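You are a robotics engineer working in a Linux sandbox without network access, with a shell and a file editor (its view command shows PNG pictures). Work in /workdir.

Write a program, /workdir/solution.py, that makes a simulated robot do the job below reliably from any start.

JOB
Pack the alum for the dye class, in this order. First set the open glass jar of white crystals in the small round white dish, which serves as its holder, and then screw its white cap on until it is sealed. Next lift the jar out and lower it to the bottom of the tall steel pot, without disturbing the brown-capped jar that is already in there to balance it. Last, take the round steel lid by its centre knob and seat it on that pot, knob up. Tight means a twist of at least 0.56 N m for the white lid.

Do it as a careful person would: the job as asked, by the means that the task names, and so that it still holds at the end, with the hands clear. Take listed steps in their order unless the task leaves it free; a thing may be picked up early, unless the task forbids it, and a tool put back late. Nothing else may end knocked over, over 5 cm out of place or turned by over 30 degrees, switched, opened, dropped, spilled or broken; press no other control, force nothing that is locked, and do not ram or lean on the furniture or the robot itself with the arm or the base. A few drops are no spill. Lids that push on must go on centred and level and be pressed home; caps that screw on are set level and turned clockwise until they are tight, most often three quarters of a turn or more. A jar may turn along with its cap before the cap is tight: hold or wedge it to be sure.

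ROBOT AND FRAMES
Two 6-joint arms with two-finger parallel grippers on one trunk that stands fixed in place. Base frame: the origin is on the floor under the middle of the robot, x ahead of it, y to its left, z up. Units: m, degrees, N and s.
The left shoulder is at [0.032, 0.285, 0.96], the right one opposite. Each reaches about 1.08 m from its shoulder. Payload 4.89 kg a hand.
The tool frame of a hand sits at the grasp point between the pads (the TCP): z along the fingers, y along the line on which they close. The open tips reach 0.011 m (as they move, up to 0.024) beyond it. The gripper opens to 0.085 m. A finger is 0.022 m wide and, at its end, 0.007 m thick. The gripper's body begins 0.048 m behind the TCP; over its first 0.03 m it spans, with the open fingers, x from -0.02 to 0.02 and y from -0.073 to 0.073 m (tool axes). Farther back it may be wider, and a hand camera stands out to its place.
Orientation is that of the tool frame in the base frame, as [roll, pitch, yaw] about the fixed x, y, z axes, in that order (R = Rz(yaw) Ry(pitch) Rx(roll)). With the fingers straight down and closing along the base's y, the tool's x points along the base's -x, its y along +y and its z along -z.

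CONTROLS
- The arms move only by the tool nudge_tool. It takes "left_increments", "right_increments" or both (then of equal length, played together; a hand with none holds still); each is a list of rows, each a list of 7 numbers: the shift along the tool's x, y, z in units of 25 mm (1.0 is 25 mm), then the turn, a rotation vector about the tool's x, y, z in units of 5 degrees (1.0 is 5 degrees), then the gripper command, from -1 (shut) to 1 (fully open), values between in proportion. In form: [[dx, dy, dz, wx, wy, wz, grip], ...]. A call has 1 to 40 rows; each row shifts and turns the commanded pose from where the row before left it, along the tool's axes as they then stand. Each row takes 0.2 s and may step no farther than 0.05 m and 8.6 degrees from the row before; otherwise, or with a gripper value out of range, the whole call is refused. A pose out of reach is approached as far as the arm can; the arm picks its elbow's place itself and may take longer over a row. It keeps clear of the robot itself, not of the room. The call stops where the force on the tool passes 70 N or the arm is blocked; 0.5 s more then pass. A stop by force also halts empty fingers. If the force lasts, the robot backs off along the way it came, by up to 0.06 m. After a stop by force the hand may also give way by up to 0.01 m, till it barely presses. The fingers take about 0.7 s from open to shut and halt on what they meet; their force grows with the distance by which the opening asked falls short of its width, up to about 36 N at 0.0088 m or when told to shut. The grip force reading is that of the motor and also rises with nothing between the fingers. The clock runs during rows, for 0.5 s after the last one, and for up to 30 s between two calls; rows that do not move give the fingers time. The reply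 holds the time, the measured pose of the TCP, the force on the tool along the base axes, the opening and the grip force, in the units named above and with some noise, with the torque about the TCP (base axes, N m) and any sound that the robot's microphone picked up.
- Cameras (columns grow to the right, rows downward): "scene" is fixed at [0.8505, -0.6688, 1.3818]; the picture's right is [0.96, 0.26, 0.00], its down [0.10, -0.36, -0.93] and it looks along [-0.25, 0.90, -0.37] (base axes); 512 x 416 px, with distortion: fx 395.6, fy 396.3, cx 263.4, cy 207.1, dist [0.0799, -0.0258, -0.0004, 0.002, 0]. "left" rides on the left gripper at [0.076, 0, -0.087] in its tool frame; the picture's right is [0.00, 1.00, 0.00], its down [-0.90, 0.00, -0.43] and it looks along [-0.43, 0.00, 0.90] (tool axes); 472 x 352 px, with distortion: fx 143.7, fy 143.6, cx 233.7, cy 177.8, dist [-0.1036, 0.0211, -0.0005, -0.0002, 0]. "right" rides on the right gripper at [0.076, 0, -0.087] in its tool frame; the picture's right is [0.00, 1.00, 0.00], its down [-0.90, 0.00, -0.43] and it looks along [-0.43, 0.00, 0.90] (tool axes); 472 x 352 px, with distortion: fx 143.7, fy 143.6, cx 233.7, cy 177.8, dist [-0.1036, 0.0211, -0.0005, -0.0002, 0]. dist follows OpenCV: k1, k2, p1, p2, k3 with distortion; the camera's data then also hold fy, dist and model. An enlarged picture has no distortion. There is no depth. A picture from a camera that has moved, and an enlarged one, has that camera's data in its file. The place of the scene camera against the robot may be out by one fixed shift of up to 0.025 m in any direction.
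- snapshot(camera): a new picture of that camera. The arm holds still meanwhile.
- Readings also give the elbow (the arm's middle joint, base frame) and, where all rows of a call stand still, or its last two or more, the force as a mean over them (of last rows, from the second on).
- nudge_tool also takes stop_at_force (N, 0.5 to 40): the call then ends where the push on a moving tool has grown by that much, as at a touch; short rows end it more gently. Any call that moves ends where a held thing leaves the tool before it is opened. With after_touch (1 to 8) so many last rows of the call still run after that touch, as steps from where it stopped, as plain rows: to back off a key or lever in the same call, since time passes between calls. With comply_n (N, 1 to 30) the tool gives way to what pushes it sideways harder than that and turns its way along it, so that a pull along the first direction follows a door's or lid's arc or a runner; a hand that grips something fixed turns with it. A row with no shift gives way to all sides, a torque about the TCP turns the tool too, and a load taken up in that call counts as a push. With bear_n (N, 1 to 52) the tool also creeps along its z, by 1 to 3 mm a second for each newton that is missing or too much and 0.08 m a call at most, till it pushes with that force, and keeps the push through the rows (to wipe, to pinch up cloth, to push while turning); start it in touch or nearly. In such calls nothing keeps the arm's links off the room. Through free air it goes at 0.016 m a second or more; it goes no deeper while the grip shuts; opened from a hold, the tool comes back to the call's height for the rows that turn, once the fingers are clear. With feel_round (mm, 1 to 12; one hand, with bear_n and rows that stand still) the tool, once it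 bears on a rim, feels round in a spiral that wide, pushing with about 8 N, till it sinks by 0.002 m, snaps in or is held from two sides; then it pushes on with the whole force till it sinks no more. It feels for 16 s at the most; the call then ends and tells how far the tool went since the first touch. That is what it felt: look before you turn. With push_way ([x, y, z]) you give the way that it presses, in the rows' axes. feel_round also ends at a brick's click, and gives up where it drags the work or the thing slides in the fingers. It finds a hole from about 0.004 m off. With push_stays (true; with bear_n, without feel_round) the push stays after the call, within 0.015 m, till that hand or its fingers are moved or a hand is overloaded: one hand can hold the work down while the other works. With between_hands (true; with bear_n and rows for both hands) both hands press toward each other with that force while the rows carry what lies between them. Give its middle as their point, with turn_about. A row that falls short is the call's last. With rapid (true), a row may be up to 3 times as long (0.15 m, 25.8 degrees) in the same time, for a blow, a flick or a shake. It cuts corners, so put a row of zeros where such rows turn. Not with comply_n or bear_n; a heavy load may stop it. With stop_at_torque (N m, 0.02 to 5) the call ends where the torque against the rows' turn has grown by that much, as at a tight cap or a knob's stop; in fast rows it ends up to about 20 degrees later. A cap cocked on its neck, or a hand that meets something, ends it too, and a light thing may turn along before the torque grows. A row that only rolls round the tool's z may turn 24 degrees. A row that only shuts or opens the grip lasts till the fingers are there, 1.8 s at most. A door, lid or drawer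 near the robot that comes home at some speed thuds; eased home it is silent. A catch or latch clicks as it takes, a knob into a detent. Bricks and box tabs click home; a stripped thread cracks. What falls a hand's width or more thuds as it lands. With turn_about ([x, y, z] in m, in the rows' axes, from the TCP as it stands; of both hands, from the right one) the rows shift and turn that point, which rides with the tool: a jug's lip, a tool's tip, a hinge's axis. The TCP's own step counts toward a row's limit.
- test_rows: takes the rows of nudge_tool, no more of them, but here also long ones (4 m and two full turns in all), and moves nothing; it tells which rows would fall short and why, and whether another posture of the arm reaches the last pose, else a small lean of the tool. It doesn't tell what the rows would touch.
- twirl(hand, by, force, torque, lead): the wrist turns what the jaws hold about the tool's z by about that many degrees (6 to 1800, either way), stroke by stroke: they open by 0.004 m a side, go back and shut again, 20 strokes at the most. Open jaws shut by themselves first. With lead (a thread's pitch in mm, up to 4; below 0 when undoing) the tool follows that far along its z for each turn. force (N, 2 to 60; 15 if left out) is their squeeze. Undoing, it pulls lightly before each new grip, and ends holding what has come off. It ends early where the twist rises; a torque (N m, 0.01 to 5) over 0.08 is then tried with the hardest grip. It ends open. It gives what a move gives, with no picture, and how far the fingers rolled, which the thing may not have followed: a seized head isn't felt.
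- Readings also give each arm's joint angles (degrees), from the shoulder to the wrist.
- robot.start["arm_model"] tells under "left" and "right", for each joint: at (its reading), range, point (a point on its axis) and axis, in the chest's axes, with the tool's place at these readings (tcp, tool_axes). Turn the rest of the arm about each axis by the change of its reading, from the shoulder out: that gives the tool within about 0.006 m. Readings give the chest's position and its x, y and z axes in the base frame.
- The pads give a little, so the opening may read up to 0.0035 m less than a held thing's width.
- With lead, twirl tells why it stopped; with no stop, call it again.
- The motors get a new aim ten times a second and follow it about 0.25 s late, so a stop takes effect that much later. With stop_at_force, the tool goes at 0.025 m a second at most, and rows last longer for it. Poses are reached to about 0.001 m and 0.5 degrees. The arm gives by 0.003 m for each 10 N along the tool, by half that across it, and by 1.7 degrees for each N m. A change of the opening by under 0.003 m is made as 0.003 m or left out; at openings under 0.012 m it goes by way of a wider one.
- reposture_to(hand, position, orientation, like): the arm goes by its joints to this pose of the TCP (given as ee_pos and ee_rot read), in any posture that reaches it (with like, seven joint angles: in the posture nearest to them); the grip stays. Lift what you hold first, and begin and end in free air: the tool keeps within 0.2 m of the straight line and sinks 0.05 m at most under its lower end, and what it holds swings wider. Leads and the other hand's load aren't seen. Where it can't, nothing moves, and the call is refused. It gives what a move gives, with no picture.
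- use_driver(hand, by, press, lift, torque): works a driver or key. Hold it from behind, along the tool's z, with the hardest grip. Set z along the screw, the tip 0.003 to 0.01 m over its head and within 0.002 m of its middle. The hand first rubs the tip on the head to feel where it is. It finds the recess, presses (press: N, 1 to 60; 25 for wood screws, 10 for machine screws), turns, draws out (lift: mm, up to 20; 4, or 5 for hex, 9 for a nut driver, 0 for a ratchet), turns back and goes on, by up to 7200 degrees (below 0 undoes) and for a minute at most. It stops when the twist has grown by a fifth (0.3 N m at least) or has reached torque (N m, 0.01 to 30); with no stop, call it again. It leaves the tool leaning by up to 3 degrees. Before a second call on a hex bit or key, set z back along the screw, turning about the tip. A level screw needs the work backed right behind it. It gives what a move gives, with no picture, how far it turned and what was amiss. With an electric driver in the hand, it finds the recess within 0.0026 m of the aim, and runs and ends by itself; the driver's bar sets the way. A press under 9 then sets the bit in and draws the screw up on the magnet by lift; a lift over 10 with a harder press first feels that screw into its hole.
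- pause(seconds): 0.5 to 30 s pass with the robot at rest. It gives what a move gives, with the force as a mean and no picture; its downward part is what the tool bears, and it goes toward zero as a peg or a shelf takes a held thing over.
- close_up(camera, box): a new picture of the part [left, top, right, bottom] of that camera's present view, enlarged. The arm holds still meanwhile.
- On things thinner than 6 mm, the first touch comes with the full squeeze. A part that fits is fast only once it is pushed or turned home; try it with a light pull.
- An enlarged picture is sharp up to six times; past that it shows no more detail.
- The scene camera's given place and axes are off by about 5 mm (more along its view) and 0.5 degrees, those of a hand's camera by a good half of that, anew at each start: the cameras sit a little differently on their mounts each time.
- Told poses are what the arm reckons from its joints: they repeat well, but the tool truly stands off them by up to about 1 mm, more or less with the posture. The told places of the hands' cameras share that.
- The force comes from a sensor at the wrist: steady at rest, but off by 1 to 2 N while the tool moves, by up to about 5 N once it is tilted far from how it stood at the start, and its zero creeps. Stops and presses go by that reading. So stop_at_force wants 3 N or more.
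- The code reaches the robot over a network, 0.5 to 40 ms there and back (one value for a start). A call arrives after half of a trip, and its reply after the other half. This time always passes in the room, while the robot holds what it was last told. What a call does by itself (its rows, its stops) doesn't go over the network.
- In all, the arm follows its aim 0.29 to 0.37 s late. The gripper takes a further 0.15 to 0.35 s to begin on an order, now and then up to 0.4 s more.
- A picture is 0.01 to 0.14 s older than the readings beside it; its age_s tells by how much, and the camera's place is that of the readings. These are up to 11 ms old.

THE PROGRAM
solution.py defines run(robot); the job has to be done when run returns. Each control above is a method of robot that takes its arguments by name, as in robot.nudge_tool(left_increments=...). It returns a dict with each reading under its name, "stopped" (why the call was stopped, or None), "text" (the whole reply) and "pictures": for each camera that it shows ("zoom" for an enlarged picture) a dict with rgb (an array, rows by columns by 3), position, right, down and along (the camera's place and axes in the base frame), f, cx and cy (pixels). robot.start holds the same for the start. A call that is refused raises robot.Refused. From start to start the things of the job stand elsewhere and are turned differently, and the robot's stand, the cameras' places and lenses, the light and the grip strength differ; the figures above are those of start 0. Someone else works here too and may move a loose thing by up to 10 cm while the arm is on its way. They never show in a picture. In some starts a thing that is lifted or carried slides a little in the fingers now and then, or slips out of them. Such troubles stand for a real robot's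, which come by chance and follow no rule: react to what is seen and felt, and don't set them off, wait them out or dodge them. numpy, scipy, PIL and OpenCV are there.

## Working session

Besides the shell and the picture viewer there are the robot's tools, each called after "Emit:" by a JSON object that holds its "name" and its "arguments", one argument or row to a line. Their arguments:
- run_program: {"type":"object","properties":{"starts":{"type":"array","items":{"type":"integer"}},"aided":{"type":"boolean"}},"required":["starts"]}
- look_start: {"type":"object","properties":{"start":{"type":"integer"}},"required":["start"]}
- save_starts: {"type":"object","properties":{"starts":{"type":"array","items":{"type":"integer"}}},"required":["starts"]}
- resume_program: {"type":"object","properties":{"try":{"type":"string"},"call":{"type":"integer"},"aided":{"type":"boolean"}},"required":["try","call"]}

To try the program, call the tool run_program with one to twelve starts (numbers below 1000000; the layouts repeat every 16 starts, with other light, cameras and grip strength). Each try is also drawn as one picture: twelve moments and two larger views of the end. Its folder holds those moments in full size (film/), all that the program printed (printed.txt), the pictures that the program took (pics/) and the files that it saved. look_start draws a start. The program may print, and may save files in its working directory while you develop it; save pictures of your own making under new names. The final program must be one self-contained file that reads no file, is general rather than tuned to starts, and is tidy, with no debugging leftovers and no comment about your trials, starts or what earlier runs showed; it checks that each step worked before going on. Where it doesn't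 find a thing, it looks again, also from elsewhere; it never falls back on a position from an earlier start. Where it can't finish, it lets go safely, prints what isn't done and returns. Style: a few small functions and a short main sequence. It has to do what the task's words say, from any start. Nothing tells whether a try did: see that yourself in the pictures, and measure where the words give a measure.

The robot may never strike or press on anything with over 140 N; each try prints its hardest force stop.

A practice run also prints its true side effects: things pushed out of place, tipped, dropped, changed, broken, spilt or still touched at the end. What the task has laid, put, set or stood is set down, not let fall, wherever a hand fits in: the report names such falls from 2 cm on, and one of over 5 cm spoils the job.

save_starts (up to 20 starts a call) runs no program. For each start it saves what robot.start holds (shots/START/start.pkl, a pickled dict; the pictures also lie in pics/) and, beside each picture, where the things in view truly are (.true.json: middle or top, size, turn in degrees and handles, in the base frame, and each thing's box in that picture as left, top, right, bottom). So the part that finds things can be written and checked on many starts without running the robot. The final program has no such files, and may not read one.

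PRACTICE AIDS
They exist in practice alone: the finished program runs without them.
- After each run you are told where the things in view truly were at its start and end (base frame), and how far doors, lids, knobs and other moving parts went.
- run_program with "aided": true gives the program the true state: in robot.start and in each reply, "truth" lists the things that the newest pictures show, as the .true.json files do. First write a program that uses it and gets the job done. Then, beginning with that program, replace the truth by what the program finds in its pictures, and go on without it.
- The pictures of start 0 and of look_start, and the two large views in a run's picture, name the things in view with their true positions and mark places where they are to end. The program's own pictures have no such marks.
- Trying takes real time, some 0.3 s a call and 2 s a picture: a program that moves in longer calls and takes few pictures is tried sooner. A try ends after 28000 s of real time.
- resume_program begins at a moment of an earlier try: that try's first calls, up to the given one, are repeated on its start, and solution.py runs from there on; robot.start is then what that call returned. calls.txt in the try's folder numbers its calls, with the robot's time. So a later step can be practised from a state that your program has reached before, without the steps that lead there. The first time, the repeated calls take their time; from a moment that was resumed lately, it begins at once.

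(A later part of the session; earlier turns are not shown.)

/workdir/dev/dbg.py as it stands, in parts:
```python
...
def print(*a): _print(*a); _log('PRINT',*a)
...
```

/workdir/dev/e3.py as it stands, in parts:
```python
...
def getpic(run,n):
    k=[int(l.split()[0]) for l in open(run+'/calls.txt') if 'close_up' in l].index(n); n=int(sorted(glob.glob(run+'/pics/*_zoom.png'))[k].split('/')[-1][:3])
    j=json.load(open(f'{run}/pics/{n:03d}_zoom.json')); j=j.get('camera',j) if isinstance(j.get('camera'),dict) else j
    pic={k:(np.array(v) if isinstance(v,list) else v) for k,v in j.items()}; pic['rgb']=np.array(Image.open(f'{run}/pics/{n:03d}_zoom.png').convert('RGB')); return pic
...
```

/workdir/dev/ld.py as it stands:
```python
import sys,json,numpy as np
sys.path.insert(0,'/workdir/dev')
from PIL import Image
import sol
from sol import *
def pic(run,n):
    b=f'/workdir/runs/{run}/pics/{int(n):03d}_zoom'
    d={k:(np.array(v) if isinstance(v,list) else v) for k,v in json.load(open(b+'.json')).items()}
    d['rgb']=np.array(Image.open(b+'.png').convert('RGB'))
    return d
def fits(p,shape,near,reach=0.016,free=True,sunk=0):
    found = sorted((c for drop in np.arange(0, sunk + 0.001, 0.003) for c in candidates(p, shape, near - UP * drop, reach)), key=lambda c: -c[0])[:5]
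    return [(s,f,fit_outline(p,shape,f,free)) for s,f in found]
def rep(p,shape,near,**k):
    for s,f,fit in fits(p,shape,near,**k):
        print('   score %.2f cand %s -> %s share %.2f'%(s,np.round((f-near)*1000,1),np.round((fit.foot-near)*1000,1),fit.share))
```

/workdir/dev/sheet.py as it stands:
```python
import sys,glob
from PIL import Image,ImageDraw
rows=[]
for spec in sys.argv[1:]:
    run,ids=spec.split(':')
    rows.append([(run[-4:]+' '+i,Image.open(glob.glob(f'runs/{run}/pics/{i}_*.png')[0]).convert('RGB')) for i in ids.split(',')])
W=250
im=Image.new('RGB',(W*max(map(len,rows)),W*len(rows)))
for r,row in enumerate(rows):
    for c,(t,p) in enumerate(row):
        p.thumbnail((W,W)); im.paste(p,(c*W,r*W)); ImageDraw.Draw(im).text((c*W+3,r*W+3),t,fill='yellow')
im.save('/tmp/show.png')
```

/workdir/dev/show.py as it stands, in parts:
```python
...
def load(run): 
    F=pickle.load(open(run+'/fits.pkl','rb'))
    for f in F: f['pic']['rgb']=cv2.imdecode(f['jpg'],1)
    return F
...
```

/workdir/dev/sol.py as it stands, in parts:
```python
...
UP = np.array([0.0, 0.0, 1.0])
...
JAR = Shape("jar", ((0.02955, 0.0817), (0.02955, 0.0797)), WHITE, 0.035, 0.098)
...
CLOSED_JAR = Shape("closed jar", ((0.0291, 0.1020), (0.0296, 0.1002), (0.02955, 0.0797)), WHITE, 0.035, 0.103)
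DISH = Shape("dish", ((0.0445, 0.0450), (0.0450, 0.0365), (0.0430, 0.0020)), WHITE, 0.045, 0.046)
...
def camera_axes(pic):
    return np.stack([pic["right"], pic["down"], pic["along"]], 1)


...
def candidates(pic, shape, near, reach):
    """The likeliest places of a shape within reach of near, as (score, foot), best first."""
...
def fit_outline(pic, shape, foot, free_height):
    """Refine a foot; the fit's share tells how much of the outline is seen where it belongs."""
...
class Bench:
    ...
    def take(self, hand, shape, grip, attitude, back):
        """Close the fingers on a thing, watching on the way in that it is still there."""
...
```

View /tmp/show.png

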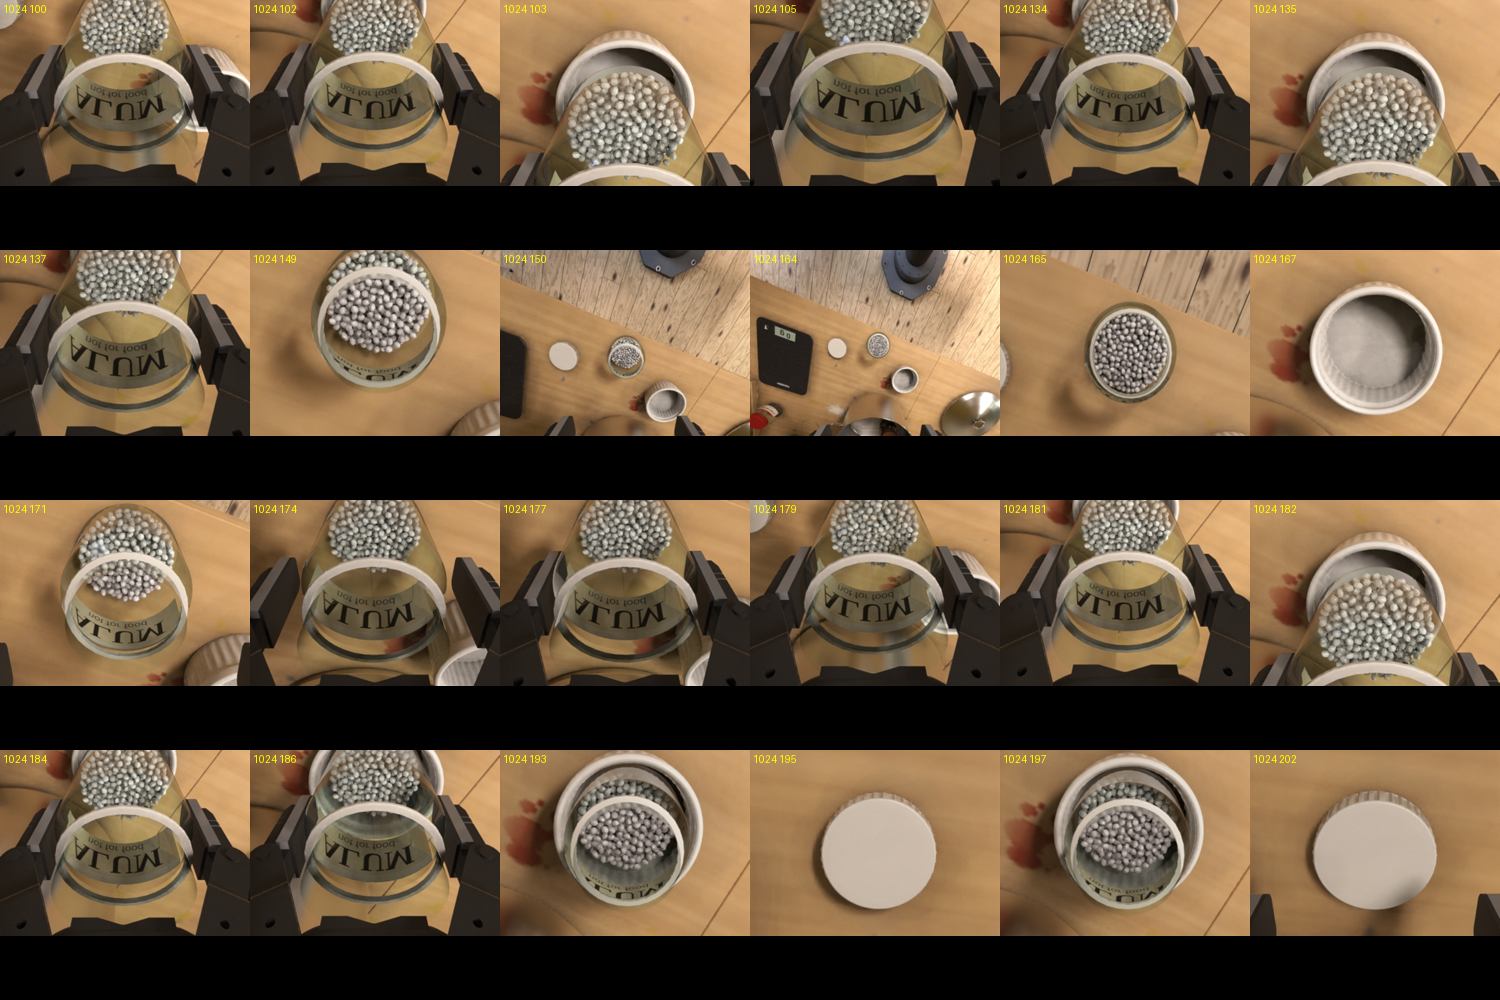

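```bash
cd /workdir && cat >> dev/ld.py <<'EOF'
def tcp(p):
    R=camera_axes(p)@np.array([[0,1,0],[-0.9026,0,-0.4305],[-0.4305,0,0.9026]])
    return p['position']-R@np.array([0.076,0,-0.087]),R
np.set_printoptions(precision=4,suppress=True,linewidth=200)
EOF
cat > /tmp/a.py <<'EOF'
import sys; sys.path.insert(0,'/workdir/dev')
from ld import *
run='023_start1024'
jar=np.array([0.619,-0.065,0.86])
p=pic(run,64); t,R=tcp(p)
print(64); rep(p,JAR._replace(mix=None),jar); rep(p,JAR,jar)
f=fit_outline(p,JAR,jar,True); off=(f.foot-t)@R; print(off,f.share)
for n in (66,69,72,100,102,105,134,137,184,186):
    p=pic(run,n); t,R=tcp(p); near=t+R@off
    print(n)
    for sh in (JAR._replace(mix=None),JAR):
        g=fit_outline(p,sh,near,True); print('  null',sh.mix,np.round((g.foot-near)*1000,1),'%.2f'%g.share)
        print('     ',[(round(float(s),2),np.round((fit.foot-near)*1000).astype(int).tolist(),round(fit.share,2)) for s,f,fit in fits(p,sh,near+UP*.003,sunk=.018)])
EOF
python3 /tmp/a.py
```

```text
64
   score 0.76 cand [2.4 0.  0. ] -> [2.6 0.3 1. ] share 0.79
   score 0.27 cand [-14.4  -6.    0. ] -> [-10.5  -4.2  -0.8] share 0.65
   score -1.00 cand [-49.2 -49.2   0. ] -> [-94.7 -43.4  66.3] share 0.00
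   score 0.33 cand [1.2 1.2 0. ] -> [2.5 0.2 1.2] share 0.72
   score -1.00 cand [-49.2 -49.2   0. ] -> [-91.5 -47.3  66.3] share 0.00
   score -1.00 cand [-49.2 -49.2   0. ] -> [-91.5 -47.3  66.3] share 0.00
[-0.0015 -0.0005  0.0598] 0.7
66
  null None [-0.  -0.  -0.2] 0.82
      [(0.73, [3, -1, -3], np.float64(0.57)), (0.73, [0, 0, 0], np.float64(0.82)), (0.7, [3, -1, -3], np.float64(0.57)), (0.68, [12, 5, -12], np.float64(0.52)), (0.68, [12, 5, -12], np.float64(0.49))]
  null (-0.5, 0.0, 1.0) [-0.1  0.   0. ] 0.63
      [(0.41, [0, 0, 0], np.float64(0.59)), (0.35, [0, 0, 0], np.float64(0.57)), (0.32, [4, -1, -4], np.float64(0.67)), (0.27, [-1, 0, -11], np.float64(0.42)), (0.26, [-2, -1, -10], np.float64(0.48))]
69
  null None [ 2.5 -0.5 -2.2] 0.53
      [(0.75, [5, 0, -4], np.float64(0.51)), (0.75, [5, 0, -4], np.float64(0.52)), (0.75, [12, 6, -13], np.float64(0.52)), (0.73, [2, 0, -2], np.float64(0.54)), (0.71, [5, 3, -8], np.float64(0.64))]
  null (-0.5, 0.0, 1.0) [ 1.   0.6 -0.7] 0.78
      [(0.44, [1, 1, -1], np.float64(0.78)), (0.42, [1, 1, -1], np.float64(0.78)), (0.27, [-1, -1, -10], np.float64(0.42)), (0.25, [-1, -1, -10], np.float64(0.34)), (0.24, [6, 4, -17], np.float64(0.35))]
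72
  null None [ 2.4 -0.  -2.4] 0.54
      [(0.77, [5, 0, -4], np.float64(0.5)), (0.76, [12, 7, -12], np.float64(0.51)), (0.74, [5, 0, -4], np.float64(0.5)), (0.73, [12, 7, -12], np.float64(0.53)), (0.73, [0, 0, 0], np.float64(0.91))]
  null (-0.5, 0.0, 1.0) [ 0.2  0.7 -0.5] 0.78
      [(0.41, [0, 1, 0], np.float64(0.78)), (0.38, [0, 1, 0], np.float64(0.79)), (0.25, [-2, -1, -10], np.float64(0.39)), (0.24, [-2, -1, -9], np.float64(0.38)), (0.23, [6, 4, -16], np.float64(0.42))]
100
  null None [ 1.2  0.4 -0.6] 0.78
      [(0.73, [3, 0, -2], np.float64(0.55)), (0.7, [4, 0, -3], np.float64(0.54)), (0.69, [1, 0, -1], np.float64(0.77)), (0.69, [13, 5, -13], np.float64(0.46)), (0.65, [11, 4, -9], np.float64(0.66))]
  null (-0.5, 0.0, 1.0) [ 1.3  0.7 -1. ] 0.58
      [(0.39, [1, 0, 0], np.float64(0.64)), (0.37, [1, 1, -1], np.float64(0.58)), (0.3, [1, 1, -1], np.float64(0.57)), (0.28, [5, 0, -4], np.float64(0.67)), (0.27, [-2, -1, -10], np.float64(0.45))]
102
  null None [ 2.2 -0.4 -2.2] 0.56
      [(0.76, [5, 0, -4], np.float64(0.53)), (0.76, [5, 0, -4], np.float64(0.54)), (0.75, [12, 6, -13], np.float64(0.53)), (0.74, [2, 0, -2], np.float64(0.55)), (0.73, [5, 3, -8], np.float64(0.63))]
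  null (-0.5, 0.0, 1.0) [ 0.6  0.6 -0.6] 0.79
      [(0.45, [1, 1, -1], np.float64(0.78)), (0.43, [1, 1, -1], np.float64(0.79)), (0.27, [-2, -1, -9], np.float64(0.46)), (0.26, [-1, -1, -10], np.float64(0.37)), (0.25, [6, 4, -16], np.float64(0.39))]
105
  null None [ 1.1  0.6 -0.6] 0.86
      [(0.76, [6, 0, -4], np.float64(0.55)), (0.75, [6, 0, -4], np.float64(0.53)), (0.74, [13, 7, -13], np.float64(0.48)), (0.72, [6, 3, -8], np.float64(0.65)), (0.72, [1, 1, -1], np.float64(0.86))]
  null (-0.5, 0.0, 1.0) [ 1.2  1.1 -0.9] 0.77
      [(0.31, [1, 1, -1], np.float64(0.77)), (0.3, [1, 1, -1], np.float64(0.78)), (0.17, [-1, 0, -10], np.float64(0.37)), (0.16, [0, 0, -11], np.float64(0.32)), (0.16, [6, 5, -17], np.float64(0.44))]
134
  null None [ 0.5  0.1 -1.1] 0.85
      [(0.77, [5, 0, -5], np.float64(0.52)), (0.75, [2, 0, -3], np.float64(0.58)), (0.74, [5, 3, -9], np.float64(0.61)), (0.72, [1, 0, -1], np.float64(0.7)), (0.7, [5, 3, -9], np.float64(0.61))]
  null (-0.5, 0.0, 1.0) [ 0.9  0.9 -1.5] 0.76
      [(0.49, [1, 1, -2], np.float64(0.75)), (0.43, [1, 1, -2], np.float64(0.73)), (0.29, [-2, -1, -10], np.float64(0.42)), (0.28, [-1, -1, -11], np.float64(0.35)), (0.26, [1, 0, -12], np.float64(0.3))]
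137
  null None [ 0.4  0.1 -1. ] 0.83
      [(0.77, [5, 0, -5], np.float64(0.52)), (0.74, [13, 6, -14], np.float64(0.51)), (0.74, [2, 0, -3], np.float64(0.58)), (0.72, [0, 0, -1], np.float64(0.82)), (0.7, [5, 3, -9], np.float64(0.61))]
  null (-0.5, 0.0, 1.0) [ 0.9  0.8 -1.5] 0.73
      [(0.45, [1, 1, -1], np.float64(0.73)), (0.39, [1, 1, -1], np.float64(0.73)), (0.26, [-1, -1, -11], np.float64(0.4)), (0.26, [-1, -1, -11], np.float64(0.37)), (0.25, [7, 4, -17], np.float64(0.35))]
184
  null None [ 2.6 -0.1 -2.7] 0.53
      [(0.77, [5, 0, -5], np.float64(0.5)), (0.75, [5, 0, -4], np.float64(0.54)), (0.75, [14, 7, -14], np.float64(0.64)), (0.72, [5, 3, -8], np.float64(0.62)), (0.7, [3, 0, -3], np.float64(0.52))]
  null (-0.5, 0.0, 1.0) [ 0.9  0.8 -1.1] 0.76
      [(0.48, [1, 1, -1], np.float64(0.76)), (0.45, [1, 1, -1], np.float64(0.75)), (0.31, [-2, -1, -10], np.float64(0.42)), (0.29, [-1, -1, -10], np.float64(0.44)), (0.25, [-9, -5, -4], np.float64(0.57))]
186
  null None [-0.6 -0.1 -0.2] 0.80
      [(0.77, [5, 0, -4], np.float64(0.51)), (0.77, [5, 0, -4], np.float64(0.49)), (0.75, [12, 6, -13], np.float64(0.62)), (0.74, [12, 6, -13], np.float64(0.64)), (0.72, [-1, 0, 0], np.float64(0.78))]
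  null (-0.5, 0.0, 1.0) [-0.4  0.4 -0.5] 0.77
      [(0.45, [0, 0, 0], np.float64(0.78)), (0.44, [0, 0, 0], np.float64(0.77)), (0.27, [-5, -3, -8], np.float64(0.51)), (0.26, [2, 0, -13], np.float64(0.36)), (0.25, [-11, -6, -4], np.float64(0.68))]
```

```bash
cd /workdir && ls runs/*/fits.pkl | tr '\n' ' '; cat > /tmp/b.py <<'EOF'
import sys,glob,pickle,re; sys.path.insert(0,'/workdir/dev')
from ld import *
for f in sorted(glob.glob('/workdir/runs/0*/fits.pkl')):
    if not re.search('/0(12|13|15|21)_',f): continue
    D=pickle.load(open(f,'rb')); seen=set(); prev=None; out=[]
    for d in D:
        if d['n'] in seen or d['mix'] or d['shape']=='pot' or not d['truth']: continue
        seen.add(d['n']); t,R=tcp(d['pic']); tr=d['truth']
        foot=np.array([*tr['centre'][:2],tr['foot_top_z'][0]])
        off=(foot-t)@R
        if prev and prev[0]==d['shape'] and d['n']-prev[2]<6 and foot[2]>.875 and np.linalg.norm(off)<.115:
            dd=R@(off-prev[1])*1000
            if 1.8<np.linalg.norm(dd)<25: out.append(f"{d['shape']}#{d['n']} {dd.round(1)} tilt {tr['tilt']}")
        prev=(d['shape'],off,d['n'])
    print(f.split('/')[-2],' | '.join(out))
EOF
python3 /tmp/b.py
```

```text
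runs/010_start0/fits.pkl runs/011_start0/fits.pkl runs/012_start0/fits.pkl runs/013_start1/fits.pkl runs/013_start2/fits.pkl runs/013_start3/fits.pkl runs/013_start4/fits.pkl runs/013_start5/fits.pkl runs/013_start6/fits.pkl runs/013_start7/fits.pkl runs/013_start8/fits.pkl runs/015_start10/fits.pkl runs/015_start11/fits.pkl runs/015_start15/fits.pkl runs/015_start2/fits.pkl runs/015_start6/fits.pkl runs/015_start9/fits.pkl runs/016_start12/fits.pkl runs/016_start15/fits.pkl runs/017_start12/fits.pkl runs/017_start13/fits.pkl runs/018_start13/fits.pkl runs/018_start15/fits.pkl runs/019_start0/fits.pkl runs/020_start0/fits.pkl runs/021_start13/fits.pkl runs/021_start14/fits.pkl runs/021_start35/fits.pkl runs/021_start36/fits.pkl runs/021_start39/fits.pkl runs/021_start5/fits.pkl 012_start0 steel lid#195 [ 0.2  0.7 -2.1] tilt 1 | steel lid#197 [ 0.  -0.3  2.1] tilt 0 | steel lid#201 [ 0.1  0.4 -2.1] tilt 1
013_start1 
013_start2 
013_start3 
013_start4 
013_start5 steel lid#234 [ -0.8   1.8 -19.7] tilt 4 | steel lid#236 [  1.5   1.8 -16.9] tilt 10
013_start6 steel lid#216 [-0.   0.3 -1.8] tilt 1
013_start7 
013_start8 
015_start10 steel lid#253 [-0.4  0.1  1.8] tilt 0 | steel lid#255 [-0.6  0.4 -8. ] tilt 1
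015_start11 
015_start15 
015_start2 
015_start6 
015_start9 steel lid#217 [0.9 0.8 1.5] tilt 0
021_start13 
021_start14 
021_start35 cap#78 [ 1.   0.2 -8.3] tilt 0 | steel lid#210 [ -0.5   0.3 -10.7] tilt 2 | steel lid#216 [-0.5 -0.5 -8. ] tilt 4
021_start36 steel lid#207 [-0.1 -0.8  2. ] tilt 0 | steel lid#209 [-0.2  0.8 -1.6] tilt 1
021_start39 
021_start5 jar#68 [ 0.5 -0.6 -3.2] tilt 0 | steel lid#243 [-1.2 -0.4 -1.8] tilt 0
```

```bash
cd /workdir
python3 dev/sheet.py 023_start1027:206,207,208,210,211,212 023_start1027:216,217,218,221,222,224 023_start1027:251,252,253,259,263,265 023_start1027:273,274,277,282,289,291 023_start1027:298,299,300,304,311,319
```

```text
(no output)
```

View /tmp/show.png

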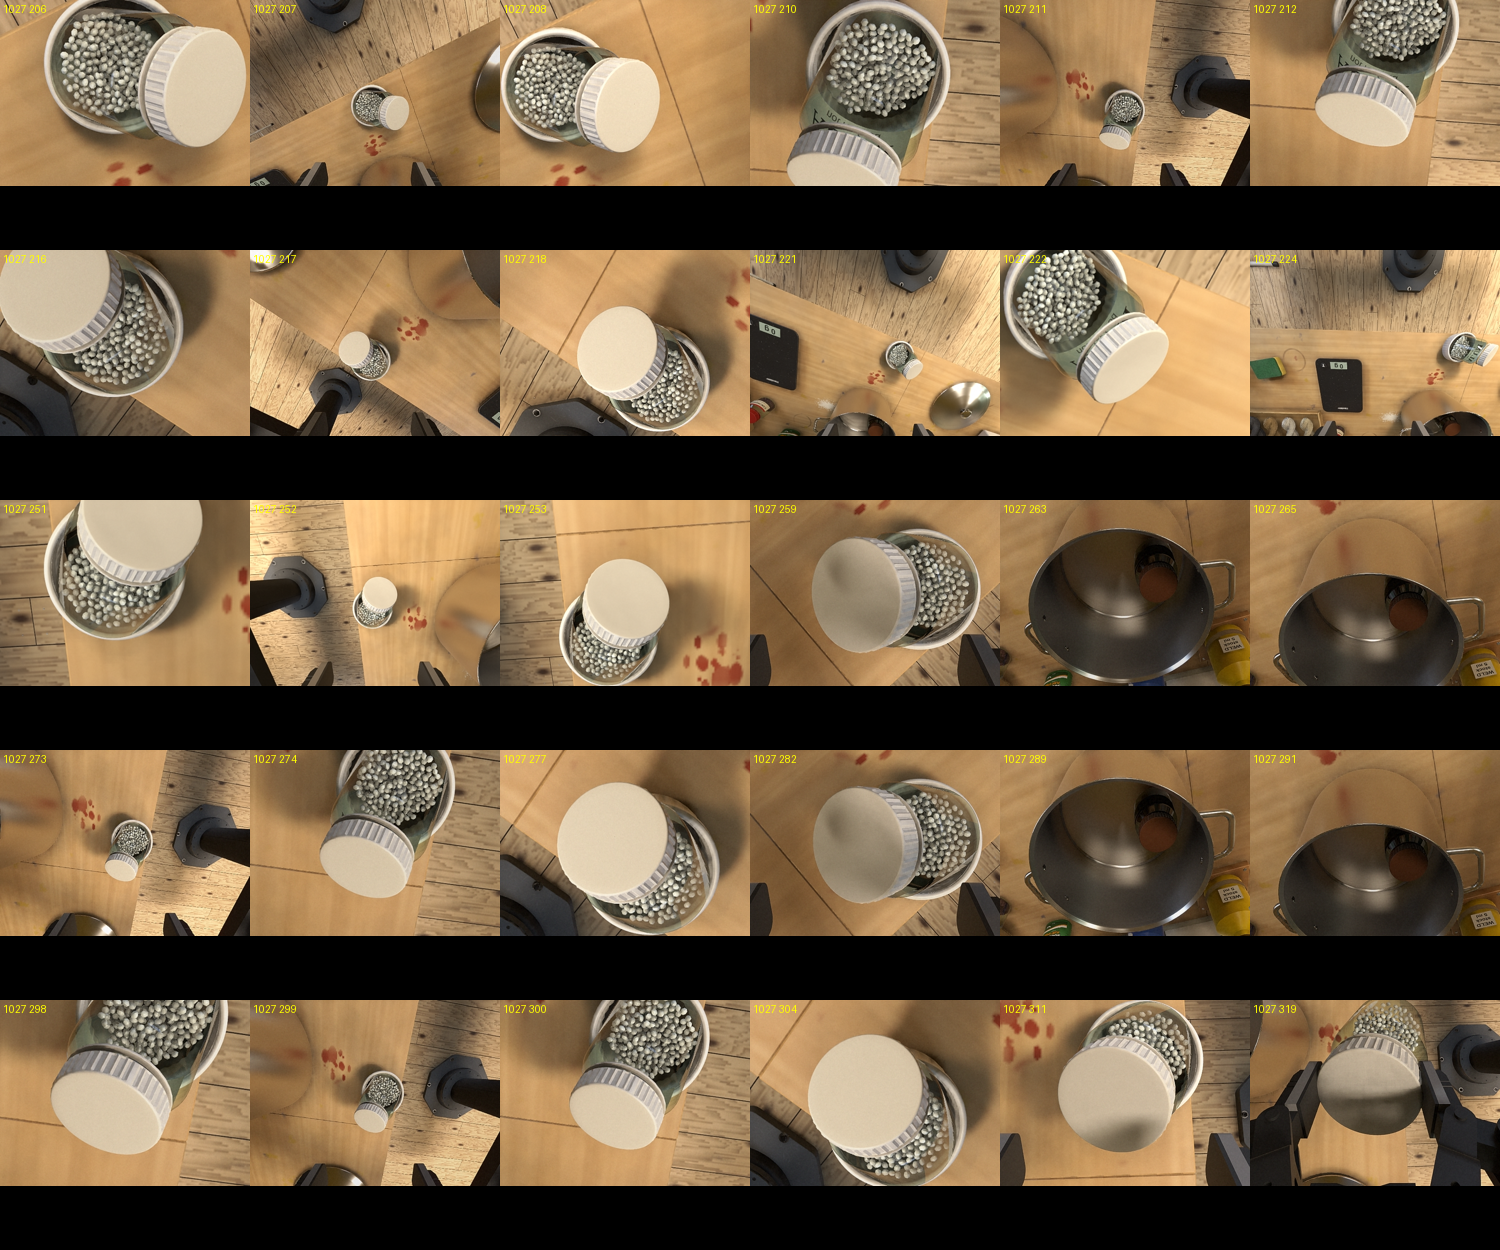

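```bash
cd /workdir && python3 dev/sheet.py 023_start1027:311,314,316,319,321,322 023_start1027:325,328,336,337,338,340 023_start1017:273,276,278,286,289,339 023_start1019:$(ls runs/023_start1019/pics | grep zoom.png | sed 's/_zoom.png//' | tail -20 | sed -n '3p;4p;5p;6p;7p;20p' | paste -sd,) 023_start1023:$(ls runs/023_start1023/pics | grep zoom.png | sed 's/_zoom.png//' | tail -20 | sed -n '3p;4p;5p;6p;7p;20p' | paste -sd,) 023_start1024:305,307,312,319,322,356
```

```text
(no output)
```

View /tmp/show.png

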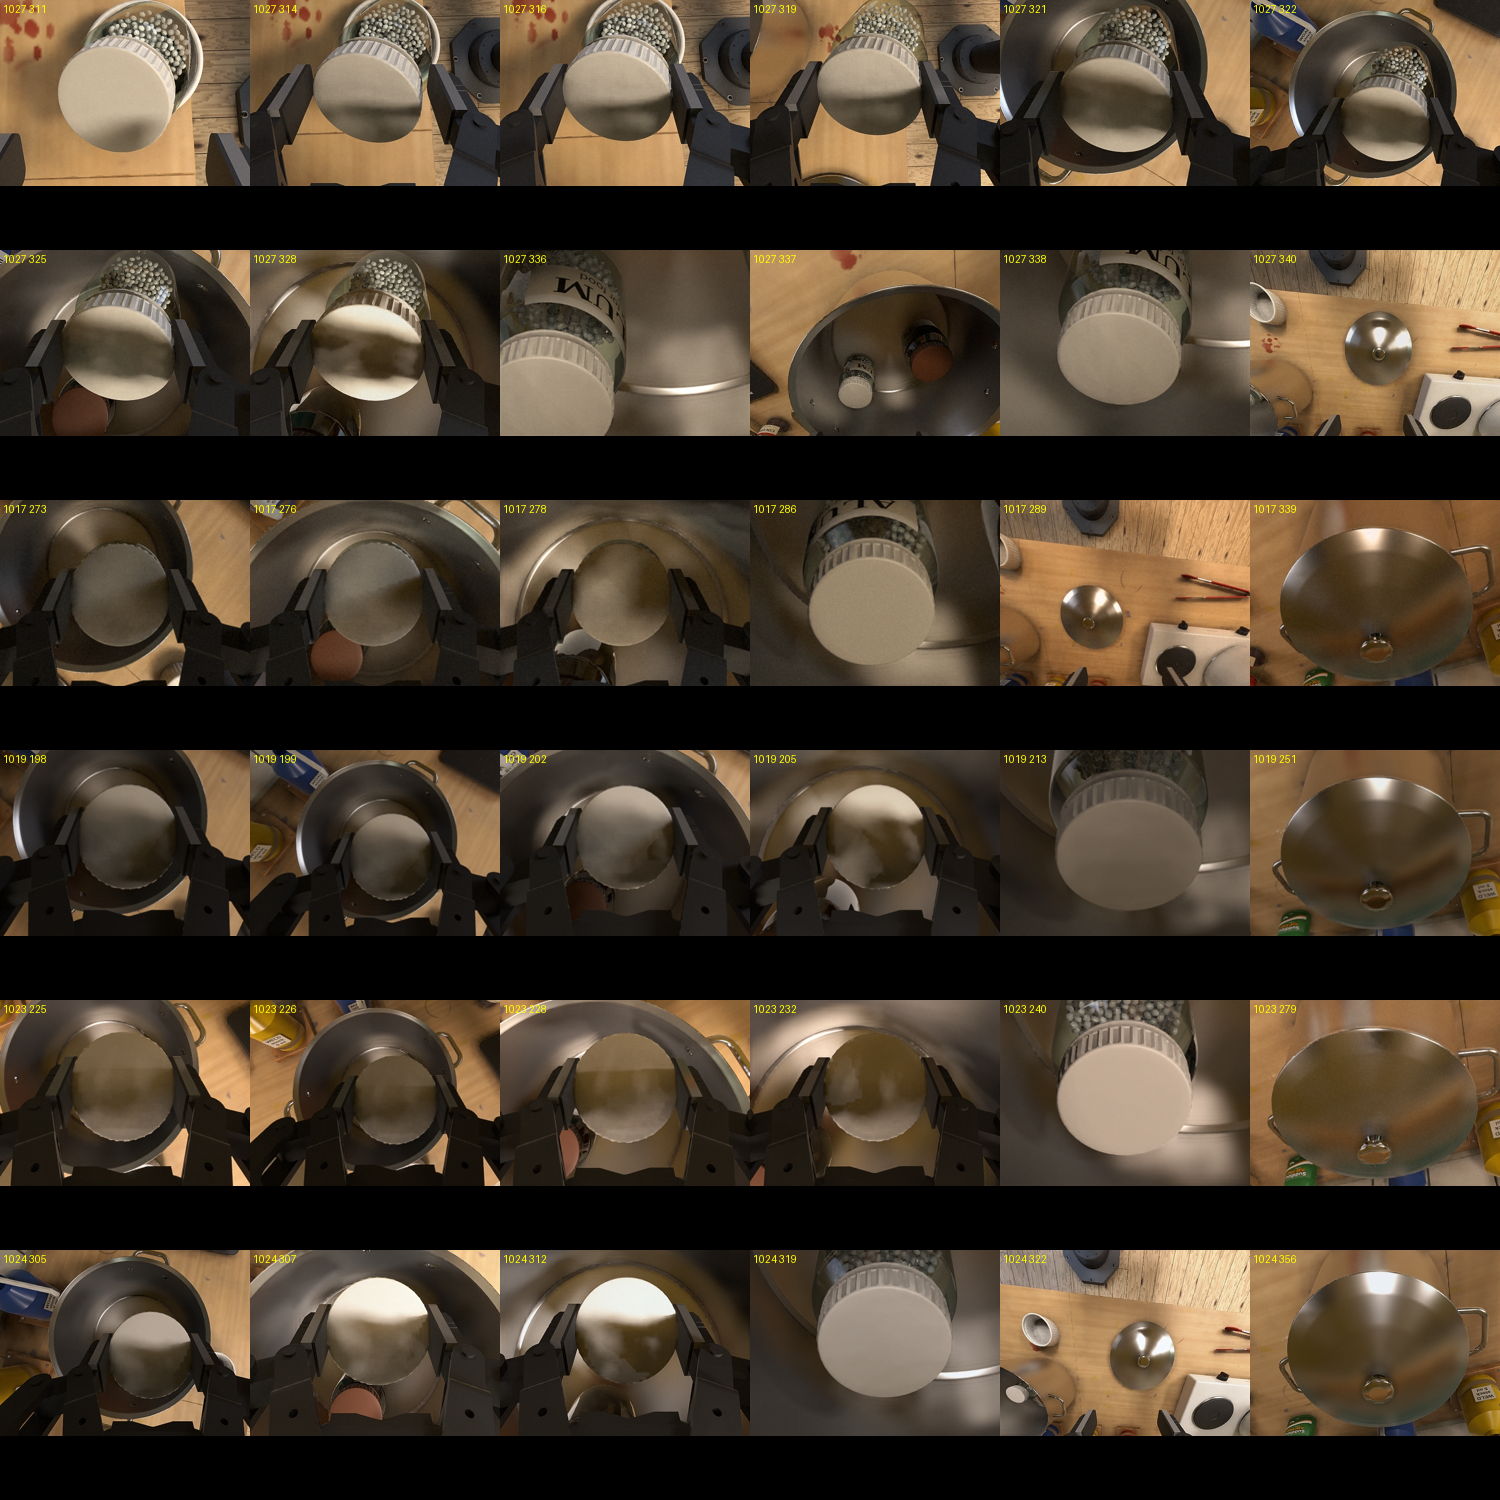

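```bash
cd /workdir && cat dev/fault.py; cat > dev/e6.py <<'EOF'
# per take(): error of find, approach view, between-fingers view, gripped view
import sys,glob,pickle,re; sys.path.insert(0,'/workdir/dev')
from ld import *
from collections import defaultdict
S=defaultdict(list)
for f in sorted(glob.glob('/workdir/runs/0*/fits.pkl')):
    if not re.search('/0(13|15|21|2[4-9]|3.)_',f): continue
    D=pickle.load(open(f,'rb')); best={}
    for d in D:
        if d['n'] not in best or d['share']>best[d['n']]['share']: best[d['n']]=d
    L=[best[n] for n in sorted(best)]
    for i,d in enumerate(L):
        if not d['free'] and not d['mix'] and d['shape']!='pot' and d['truth'] and L[i-1]['shape']==d['shape']:
            tr=d['truth']; T=np.array([*tr['centre'][:2],tr['foot_top_z'][0]]); a=L[i-1]; g=L[i+1]
            S[d['shape']].append([*(a['near']-T)*1000,*(a['foot']-T)*1000,a['share'],*(d['foot']-T)[:2]*1000,d['share'],*(g['foot']-T)*1000,g['share']])
np.set_printoptions(precision=2)
for k,v in S.items():
    v=np.array(v); print(k,len(v),' find xyz | approach xyz share | between xy share | gripped xyz share')
    for name,r in (('min',v.min(0)),('med',np.median(v,0)),('max',v.max(0))): print('  ',name,r[:3],r[3:7],r[7:10],r[10:])
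EOF
python3 dev/e6.py
```

```text
# ======== fault injection: the program's belief is made wrong once at each stage ========
_done=set()
def _once(k):
    if k in _done: return False
    _done.add(k); _log('!!!!! fault',k); return True
_take=Bench.take
def _t(self,hand,shape,grip,att,back):
    if shape is not LID and _once('take '+shape.name): self.places[shape]=self.places[shape]+(0.0,-0.035,0)
    return _take(self,hand,shape,grip,att,back)
Bench.take=_t
_meas=Hand.measure
def _m(self,shape,near,*a,**k):
    if self.load and shape.name!=self.load.shape.name and _once('goal '+shape.name): return None
    return _meas(self,shape,near,*a,**k)
Hand.measure=_m
_lower=lower
def lower(hand,goal):
    n=hand.load.shape.name
    if n=='steel lid' and _once('offset lid'): return _lower(hand,goal+(-0.003,0.003,0))
    r=_lower(hand,goal)
    if n in('closed jar','jar') and _once('lower '+n): return 0.02
    return r
jar 21  find xyz | approach xyz share | between xy share | gripped xyz share
   min [-1.41 -1.95 -1.75] [-0.86 -1.66 -0.84  0.81] [-1.25 -1.82  0.48] [-1.32 -1.79 -2.65  0.57]
   med [-0.34 -0.16 -0.2 ] [ 0.03 -0.11 -0.35  0.94] [ 0.25 -0.34  0.91] [ 0.26 -0.04 -0.62  0.94]
   max [1.27 0.84 1.85] [0.78 0.87 0.03 0.99] [1.44 1.1  0.98] [ 1.97  1.92 -0.12  0.97]
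closed jar 20  find xyz | approach xyz share | between xy share | gripped xyz share
   min [-0.96 -1.28 -3.05] [-1.1  -1.75 -1.43  0.71] [ 0.06 -1.67  0.51] [-0.61 -2.3  -1.91  0.75]
   med [-0.24  0.22 -1.96] [ 0.39 -0.24 -0.71  0.87] [ 0.67 -0.52  0.8 ] [ 0.68 -0.29 -1.63  0.85]
   max [ 1.18  1.31 -1.04] [1.47 1.17 1.74 0.94] [1.71 1.07 0.97] [1.66 1.39 2.31 0.93]
steel lid 27  find xyz | approach xyz share | between xy share | gripped xyz share
   min [-75.76 -14.2   -1.57] [-74.41 -14.79  -0.1    0.83] [-67.3  -22.17   0.36] [-70.18 -22.37  -0.9    0.5 ]
   med [ 0.31 -0.56 -0.23] [ 1.72 -0.8   0.7   0.89] [ 1.94 -0.77  0.72] [ 1.63 -0.61  1.02  0.78]
   max [1.92 0.94 3.24] [3.23 0.57 1.84 0.93] [2.89 0.96 0.81] [2.89 1.08 1.6  0.87]
cap 16  find xyz | approach xyz share | between xy share | gripped xyz share
   min [-1.84 -1.47 -0.5 ] [-1.56 -1.37 -1.55  0.94] [-1.67 -1.1   0.88] [-1.05 -2.14 -1.65  0.95]
   med [-0.6  -0.02 -0.17] [-0.38 -0.08 -0.89  1.  ] [-0.78  0.09  1.  ] [-0.09 -0.12 -1.27  0.98]
   max [0.26 0.63 0.35] [ 0.72  0.36 -0.46  1.  ] [0.85 0.5  1.  ] [ 1.21  1.34 -0.82  1.  ]
```

```bash
cd /workdir && cat > /tmp/b.py <<'EOF'
import sys,glob,pickle,re; sys.path.insert(0,'/workdir/dev')
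from ld import *
from collections import defaultdict
S=defaultdict(list)
for f in sorted(glob.glob('/workdir/runs/0*/fits.pkl')):
    if not re.search('/0(13|15|21)_',f): continue
    D=pickle.load(open(f,'rb')); best={}
    for d in D:
        if d['n'] not in best or d['share']>best[d['n']]['share']: best[d['n']]=d
    L=[best[n] for n in sorted(best)]
    for i,d in enumerate(L):
        if not d['free'] and not d['mix'] and d['shape']!='pot' and L[i-1]['shape']==d['shape']:
            seq=[]
            for g in L[i+1:]:
                if g['shape']!=d['shape']: continue
                t,R=tcp(g['pic']); off=(g['foot']-t)@R
                if g['mix'] or (seq and np.linalg.norm(off-seq[0])>.025): break
                seq.append(off); RR=R
            if len(seq)>2: S[d['shape']].append((RR@(seq[-1]-seq[0]))*1000)
np.set_printoptions(precision=1)
for k,v in S.items():
    v=np.array(v); print(k,len(v),np.sort(np.hypot(v[:,0],v[:,1])),'z',np.sort(v[:,2]))
EOF
python3 /tmp/b.py
```

```text
jar 18 [0.1 0.1 0.1 0.1 0.2 0.3 0.3 0.4 0.4 0.4 0.6 0.7 0.7 0.8 1.  1.  1.1 1.1] z [-4.1 -0.4 -0.4 -0.3 -0.3 -0.1 -0.1 -0.  -0.   0.   0.   0.1  0.1  0.1  0.2  0.2  0.4  1.9]
closed jar 15 [0.3 0.5 0.6 0.6 0.6 0.7 0.8 0.8 0.8 0.9 1.1 1.1 1.1 1.5 2.5] z [-0.4 -0.1  0.1  0.1  0.1  0.1  0.1  0.2  0.5  0.6  0.7  0.9  1.5  2.2  3.5]
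steel lid 24 [ 0.1  0.1  0.1  0.1  0.3  0.3  0.3  0.3  0.3  0.4  0.4  0.5  0.5  0.5  0.5  0.6  0.6  0.7  0.7  0.8  0.9  5.6  8.6 21.4] z [-6.6 -6.4 -2.5 -0.4 -0.2 -0.2 -0.2 -0.1 -0.1 -0.1 -0.  -0.   0.   0.   0.1  0.1  0.1  0.2  0.2  0.2  0.2  0.3  0.8  0.9]
cap 12 [0.  0.  0.1 0.1 0.1 0.1 0.2 0.2 0.2 0.2 0.2 0.3] z [-7.7 -0.3 -0.1 -0.   0.1  0.1  0.1  0.1  0.2  0.2  0.3  0.3]
```

```bash
cd /workdir && cat > /tmp/a.py <<'EOF'
import sys; sys.path.insert(0,'/workdir/dev')
from ld import *
run='023_start1027'
dish=np.array([0.619,0.008,0.86])
rays=[]
for n in (207,211,217,221,242,247,252,273,299):
    p=pic(run,n)
    c=candidates(p,CLOSED_JAR,dish+UP*.016,0.08)
    d=max((fit_outline(p,DISH,f,False) for s,f in candidates(p,DISH,dish,0.016)),key=lambda f:f.share)
    print(n,p['position'],[(round(float(s),2),np.round((f-dish)[:2]*1000).tolist()) for s,f in c],'dish',np.round((d.foot-dish)*1000,1),round(d.share,2))
    o=p['position']; v=c[0][1]+UP*.102-o; rays.append((o,v/np.linalg.norm(v)))
A=sum(np.eye(3)-np.outer(v,v) for o,v in rays); b=sum((np.eye(3)-np.outer(v,v))@o for o,v in rays)
print(np.linalg.solve(A,b))
EOF
python3 /tmp/a.py; sed -n '/^175 /,/^185 /p' runs/023_start1027/calls.txt | head -3; grep -n "" runs/023_start1027/calls.txt | sed -n 150,185p | cut -d: -f2 | tr '\n' ';'
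```

```text
207 [0.5507 0.0418 1.2271] [(0.52, [6.0, 36.0]), (0.11, [29.0, -50.0]), (0.07, [76.0, 23.0])] dish [-5.8 -4.1  0. ] 0.65
211 [ 0.6264 -0.0663  1.2267] [(0.33, [14.0, 38.0]), (0.09, [-11.0, -72.0]), (0.09, [19.0, 55.0])] dish [-0.6  3.8  0. ] 0.48
217 [0.6828 0.0538 1.2271] [(0.55, [8.0, 46.0]), (0.1, [12.0, -44.0]), (0.1, [68.0, -41.0])] dish [-9.9  4.5  0. ] 0.51
221 [ 0.5766 -0.0875  1.3404] [(0.39, [8.0, 37.0]), (0.1, [-59.0, 24.0]), (0.08, [-10.0, 40.0])] dish [-4.3  2.5  0. ] 0.51
242 [ 0.551  -0.0244  1.2266] [(0.35, [6.0, 35.0]), (0.11, [30.0, -70.0]), (0.1, [-2.0, -74.0])] dish [-4.2  2.4  0. ] 0.51
247 [ 0.6838 -0.0322  1.2262] [(0.33, [10.0, 40.0]), (0.11, [4.0, -65.0]), (0.09, [37.0, -71.0])] dish [-7.5  3.5  0. ] 0.64
252 [0.6241 0.0857 1.2267] [(0.63, [8.0, 41.0]), (0.12, [52.0, -36.0]), (0.09, [56.0, -19.0])] dish [-7.4 -0.2  0. ] 0.69
273 [ 0.6393 -0.0276  1.2305] [(0.39, [14.0, 38.0]), (0.1, [1.0, -64.0]), (0.09, [29.0, -74.0])] dish [-0.3  2.4  0. ] 0.5
299 [ 0.6407 -0.0287  1.2258] [(0.41, [17.0, 36.0]), (0.1, [-7.0, -64.0]), (0.1, [29.0, -74.0])] dish [-0.6  2.8  0. ] 0.55
[0.6296 0.0481 0.9703]
175 313.5 s close_up
176 319.6 s nudge_tool
177 319.6 s close_up
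150 263.8 s close_up;151 266.4 s nudge_tool;152 266.4 s close_up;153 271.5 s nudge_tool;154 272.7 s nudge_tool;155 279.1 s nudge_tool;156 285.5 s nudge_tool;157 286.5 s nudge_tool;158 286.5 s close_up;159 287.6 s nudge_tool;160 291.6 s nudge_tool;161 291.6 s close_up;162 293.6 s nudge_tool;163 293.6 s close_up;164 297.4 s nudge_tool;165 298.6 s nudge_tool;166 304.2 s nudge_tool;167 309.8 s nudge_tool;168 309.8 s close_up;169 311.1 s nudge_tool;170 311.1 s close_up;171 311.1 s close_up;172 313.4 s nudge_tool;173 313.4 s close_up;174 313.4 s close_up;175 313.5 s close_up;176 319.6 s nudge_tool;177 319.6 s close_up;178 319.6 s close_up;179 319.6 s close_up;180 325.7 s nudge_tool;181 331.7 s nudge_tool;182 331.8 s close_up;183 331.8 s close_up;184 331.8 s close_up;185 339.1 s nudge_tool;
```

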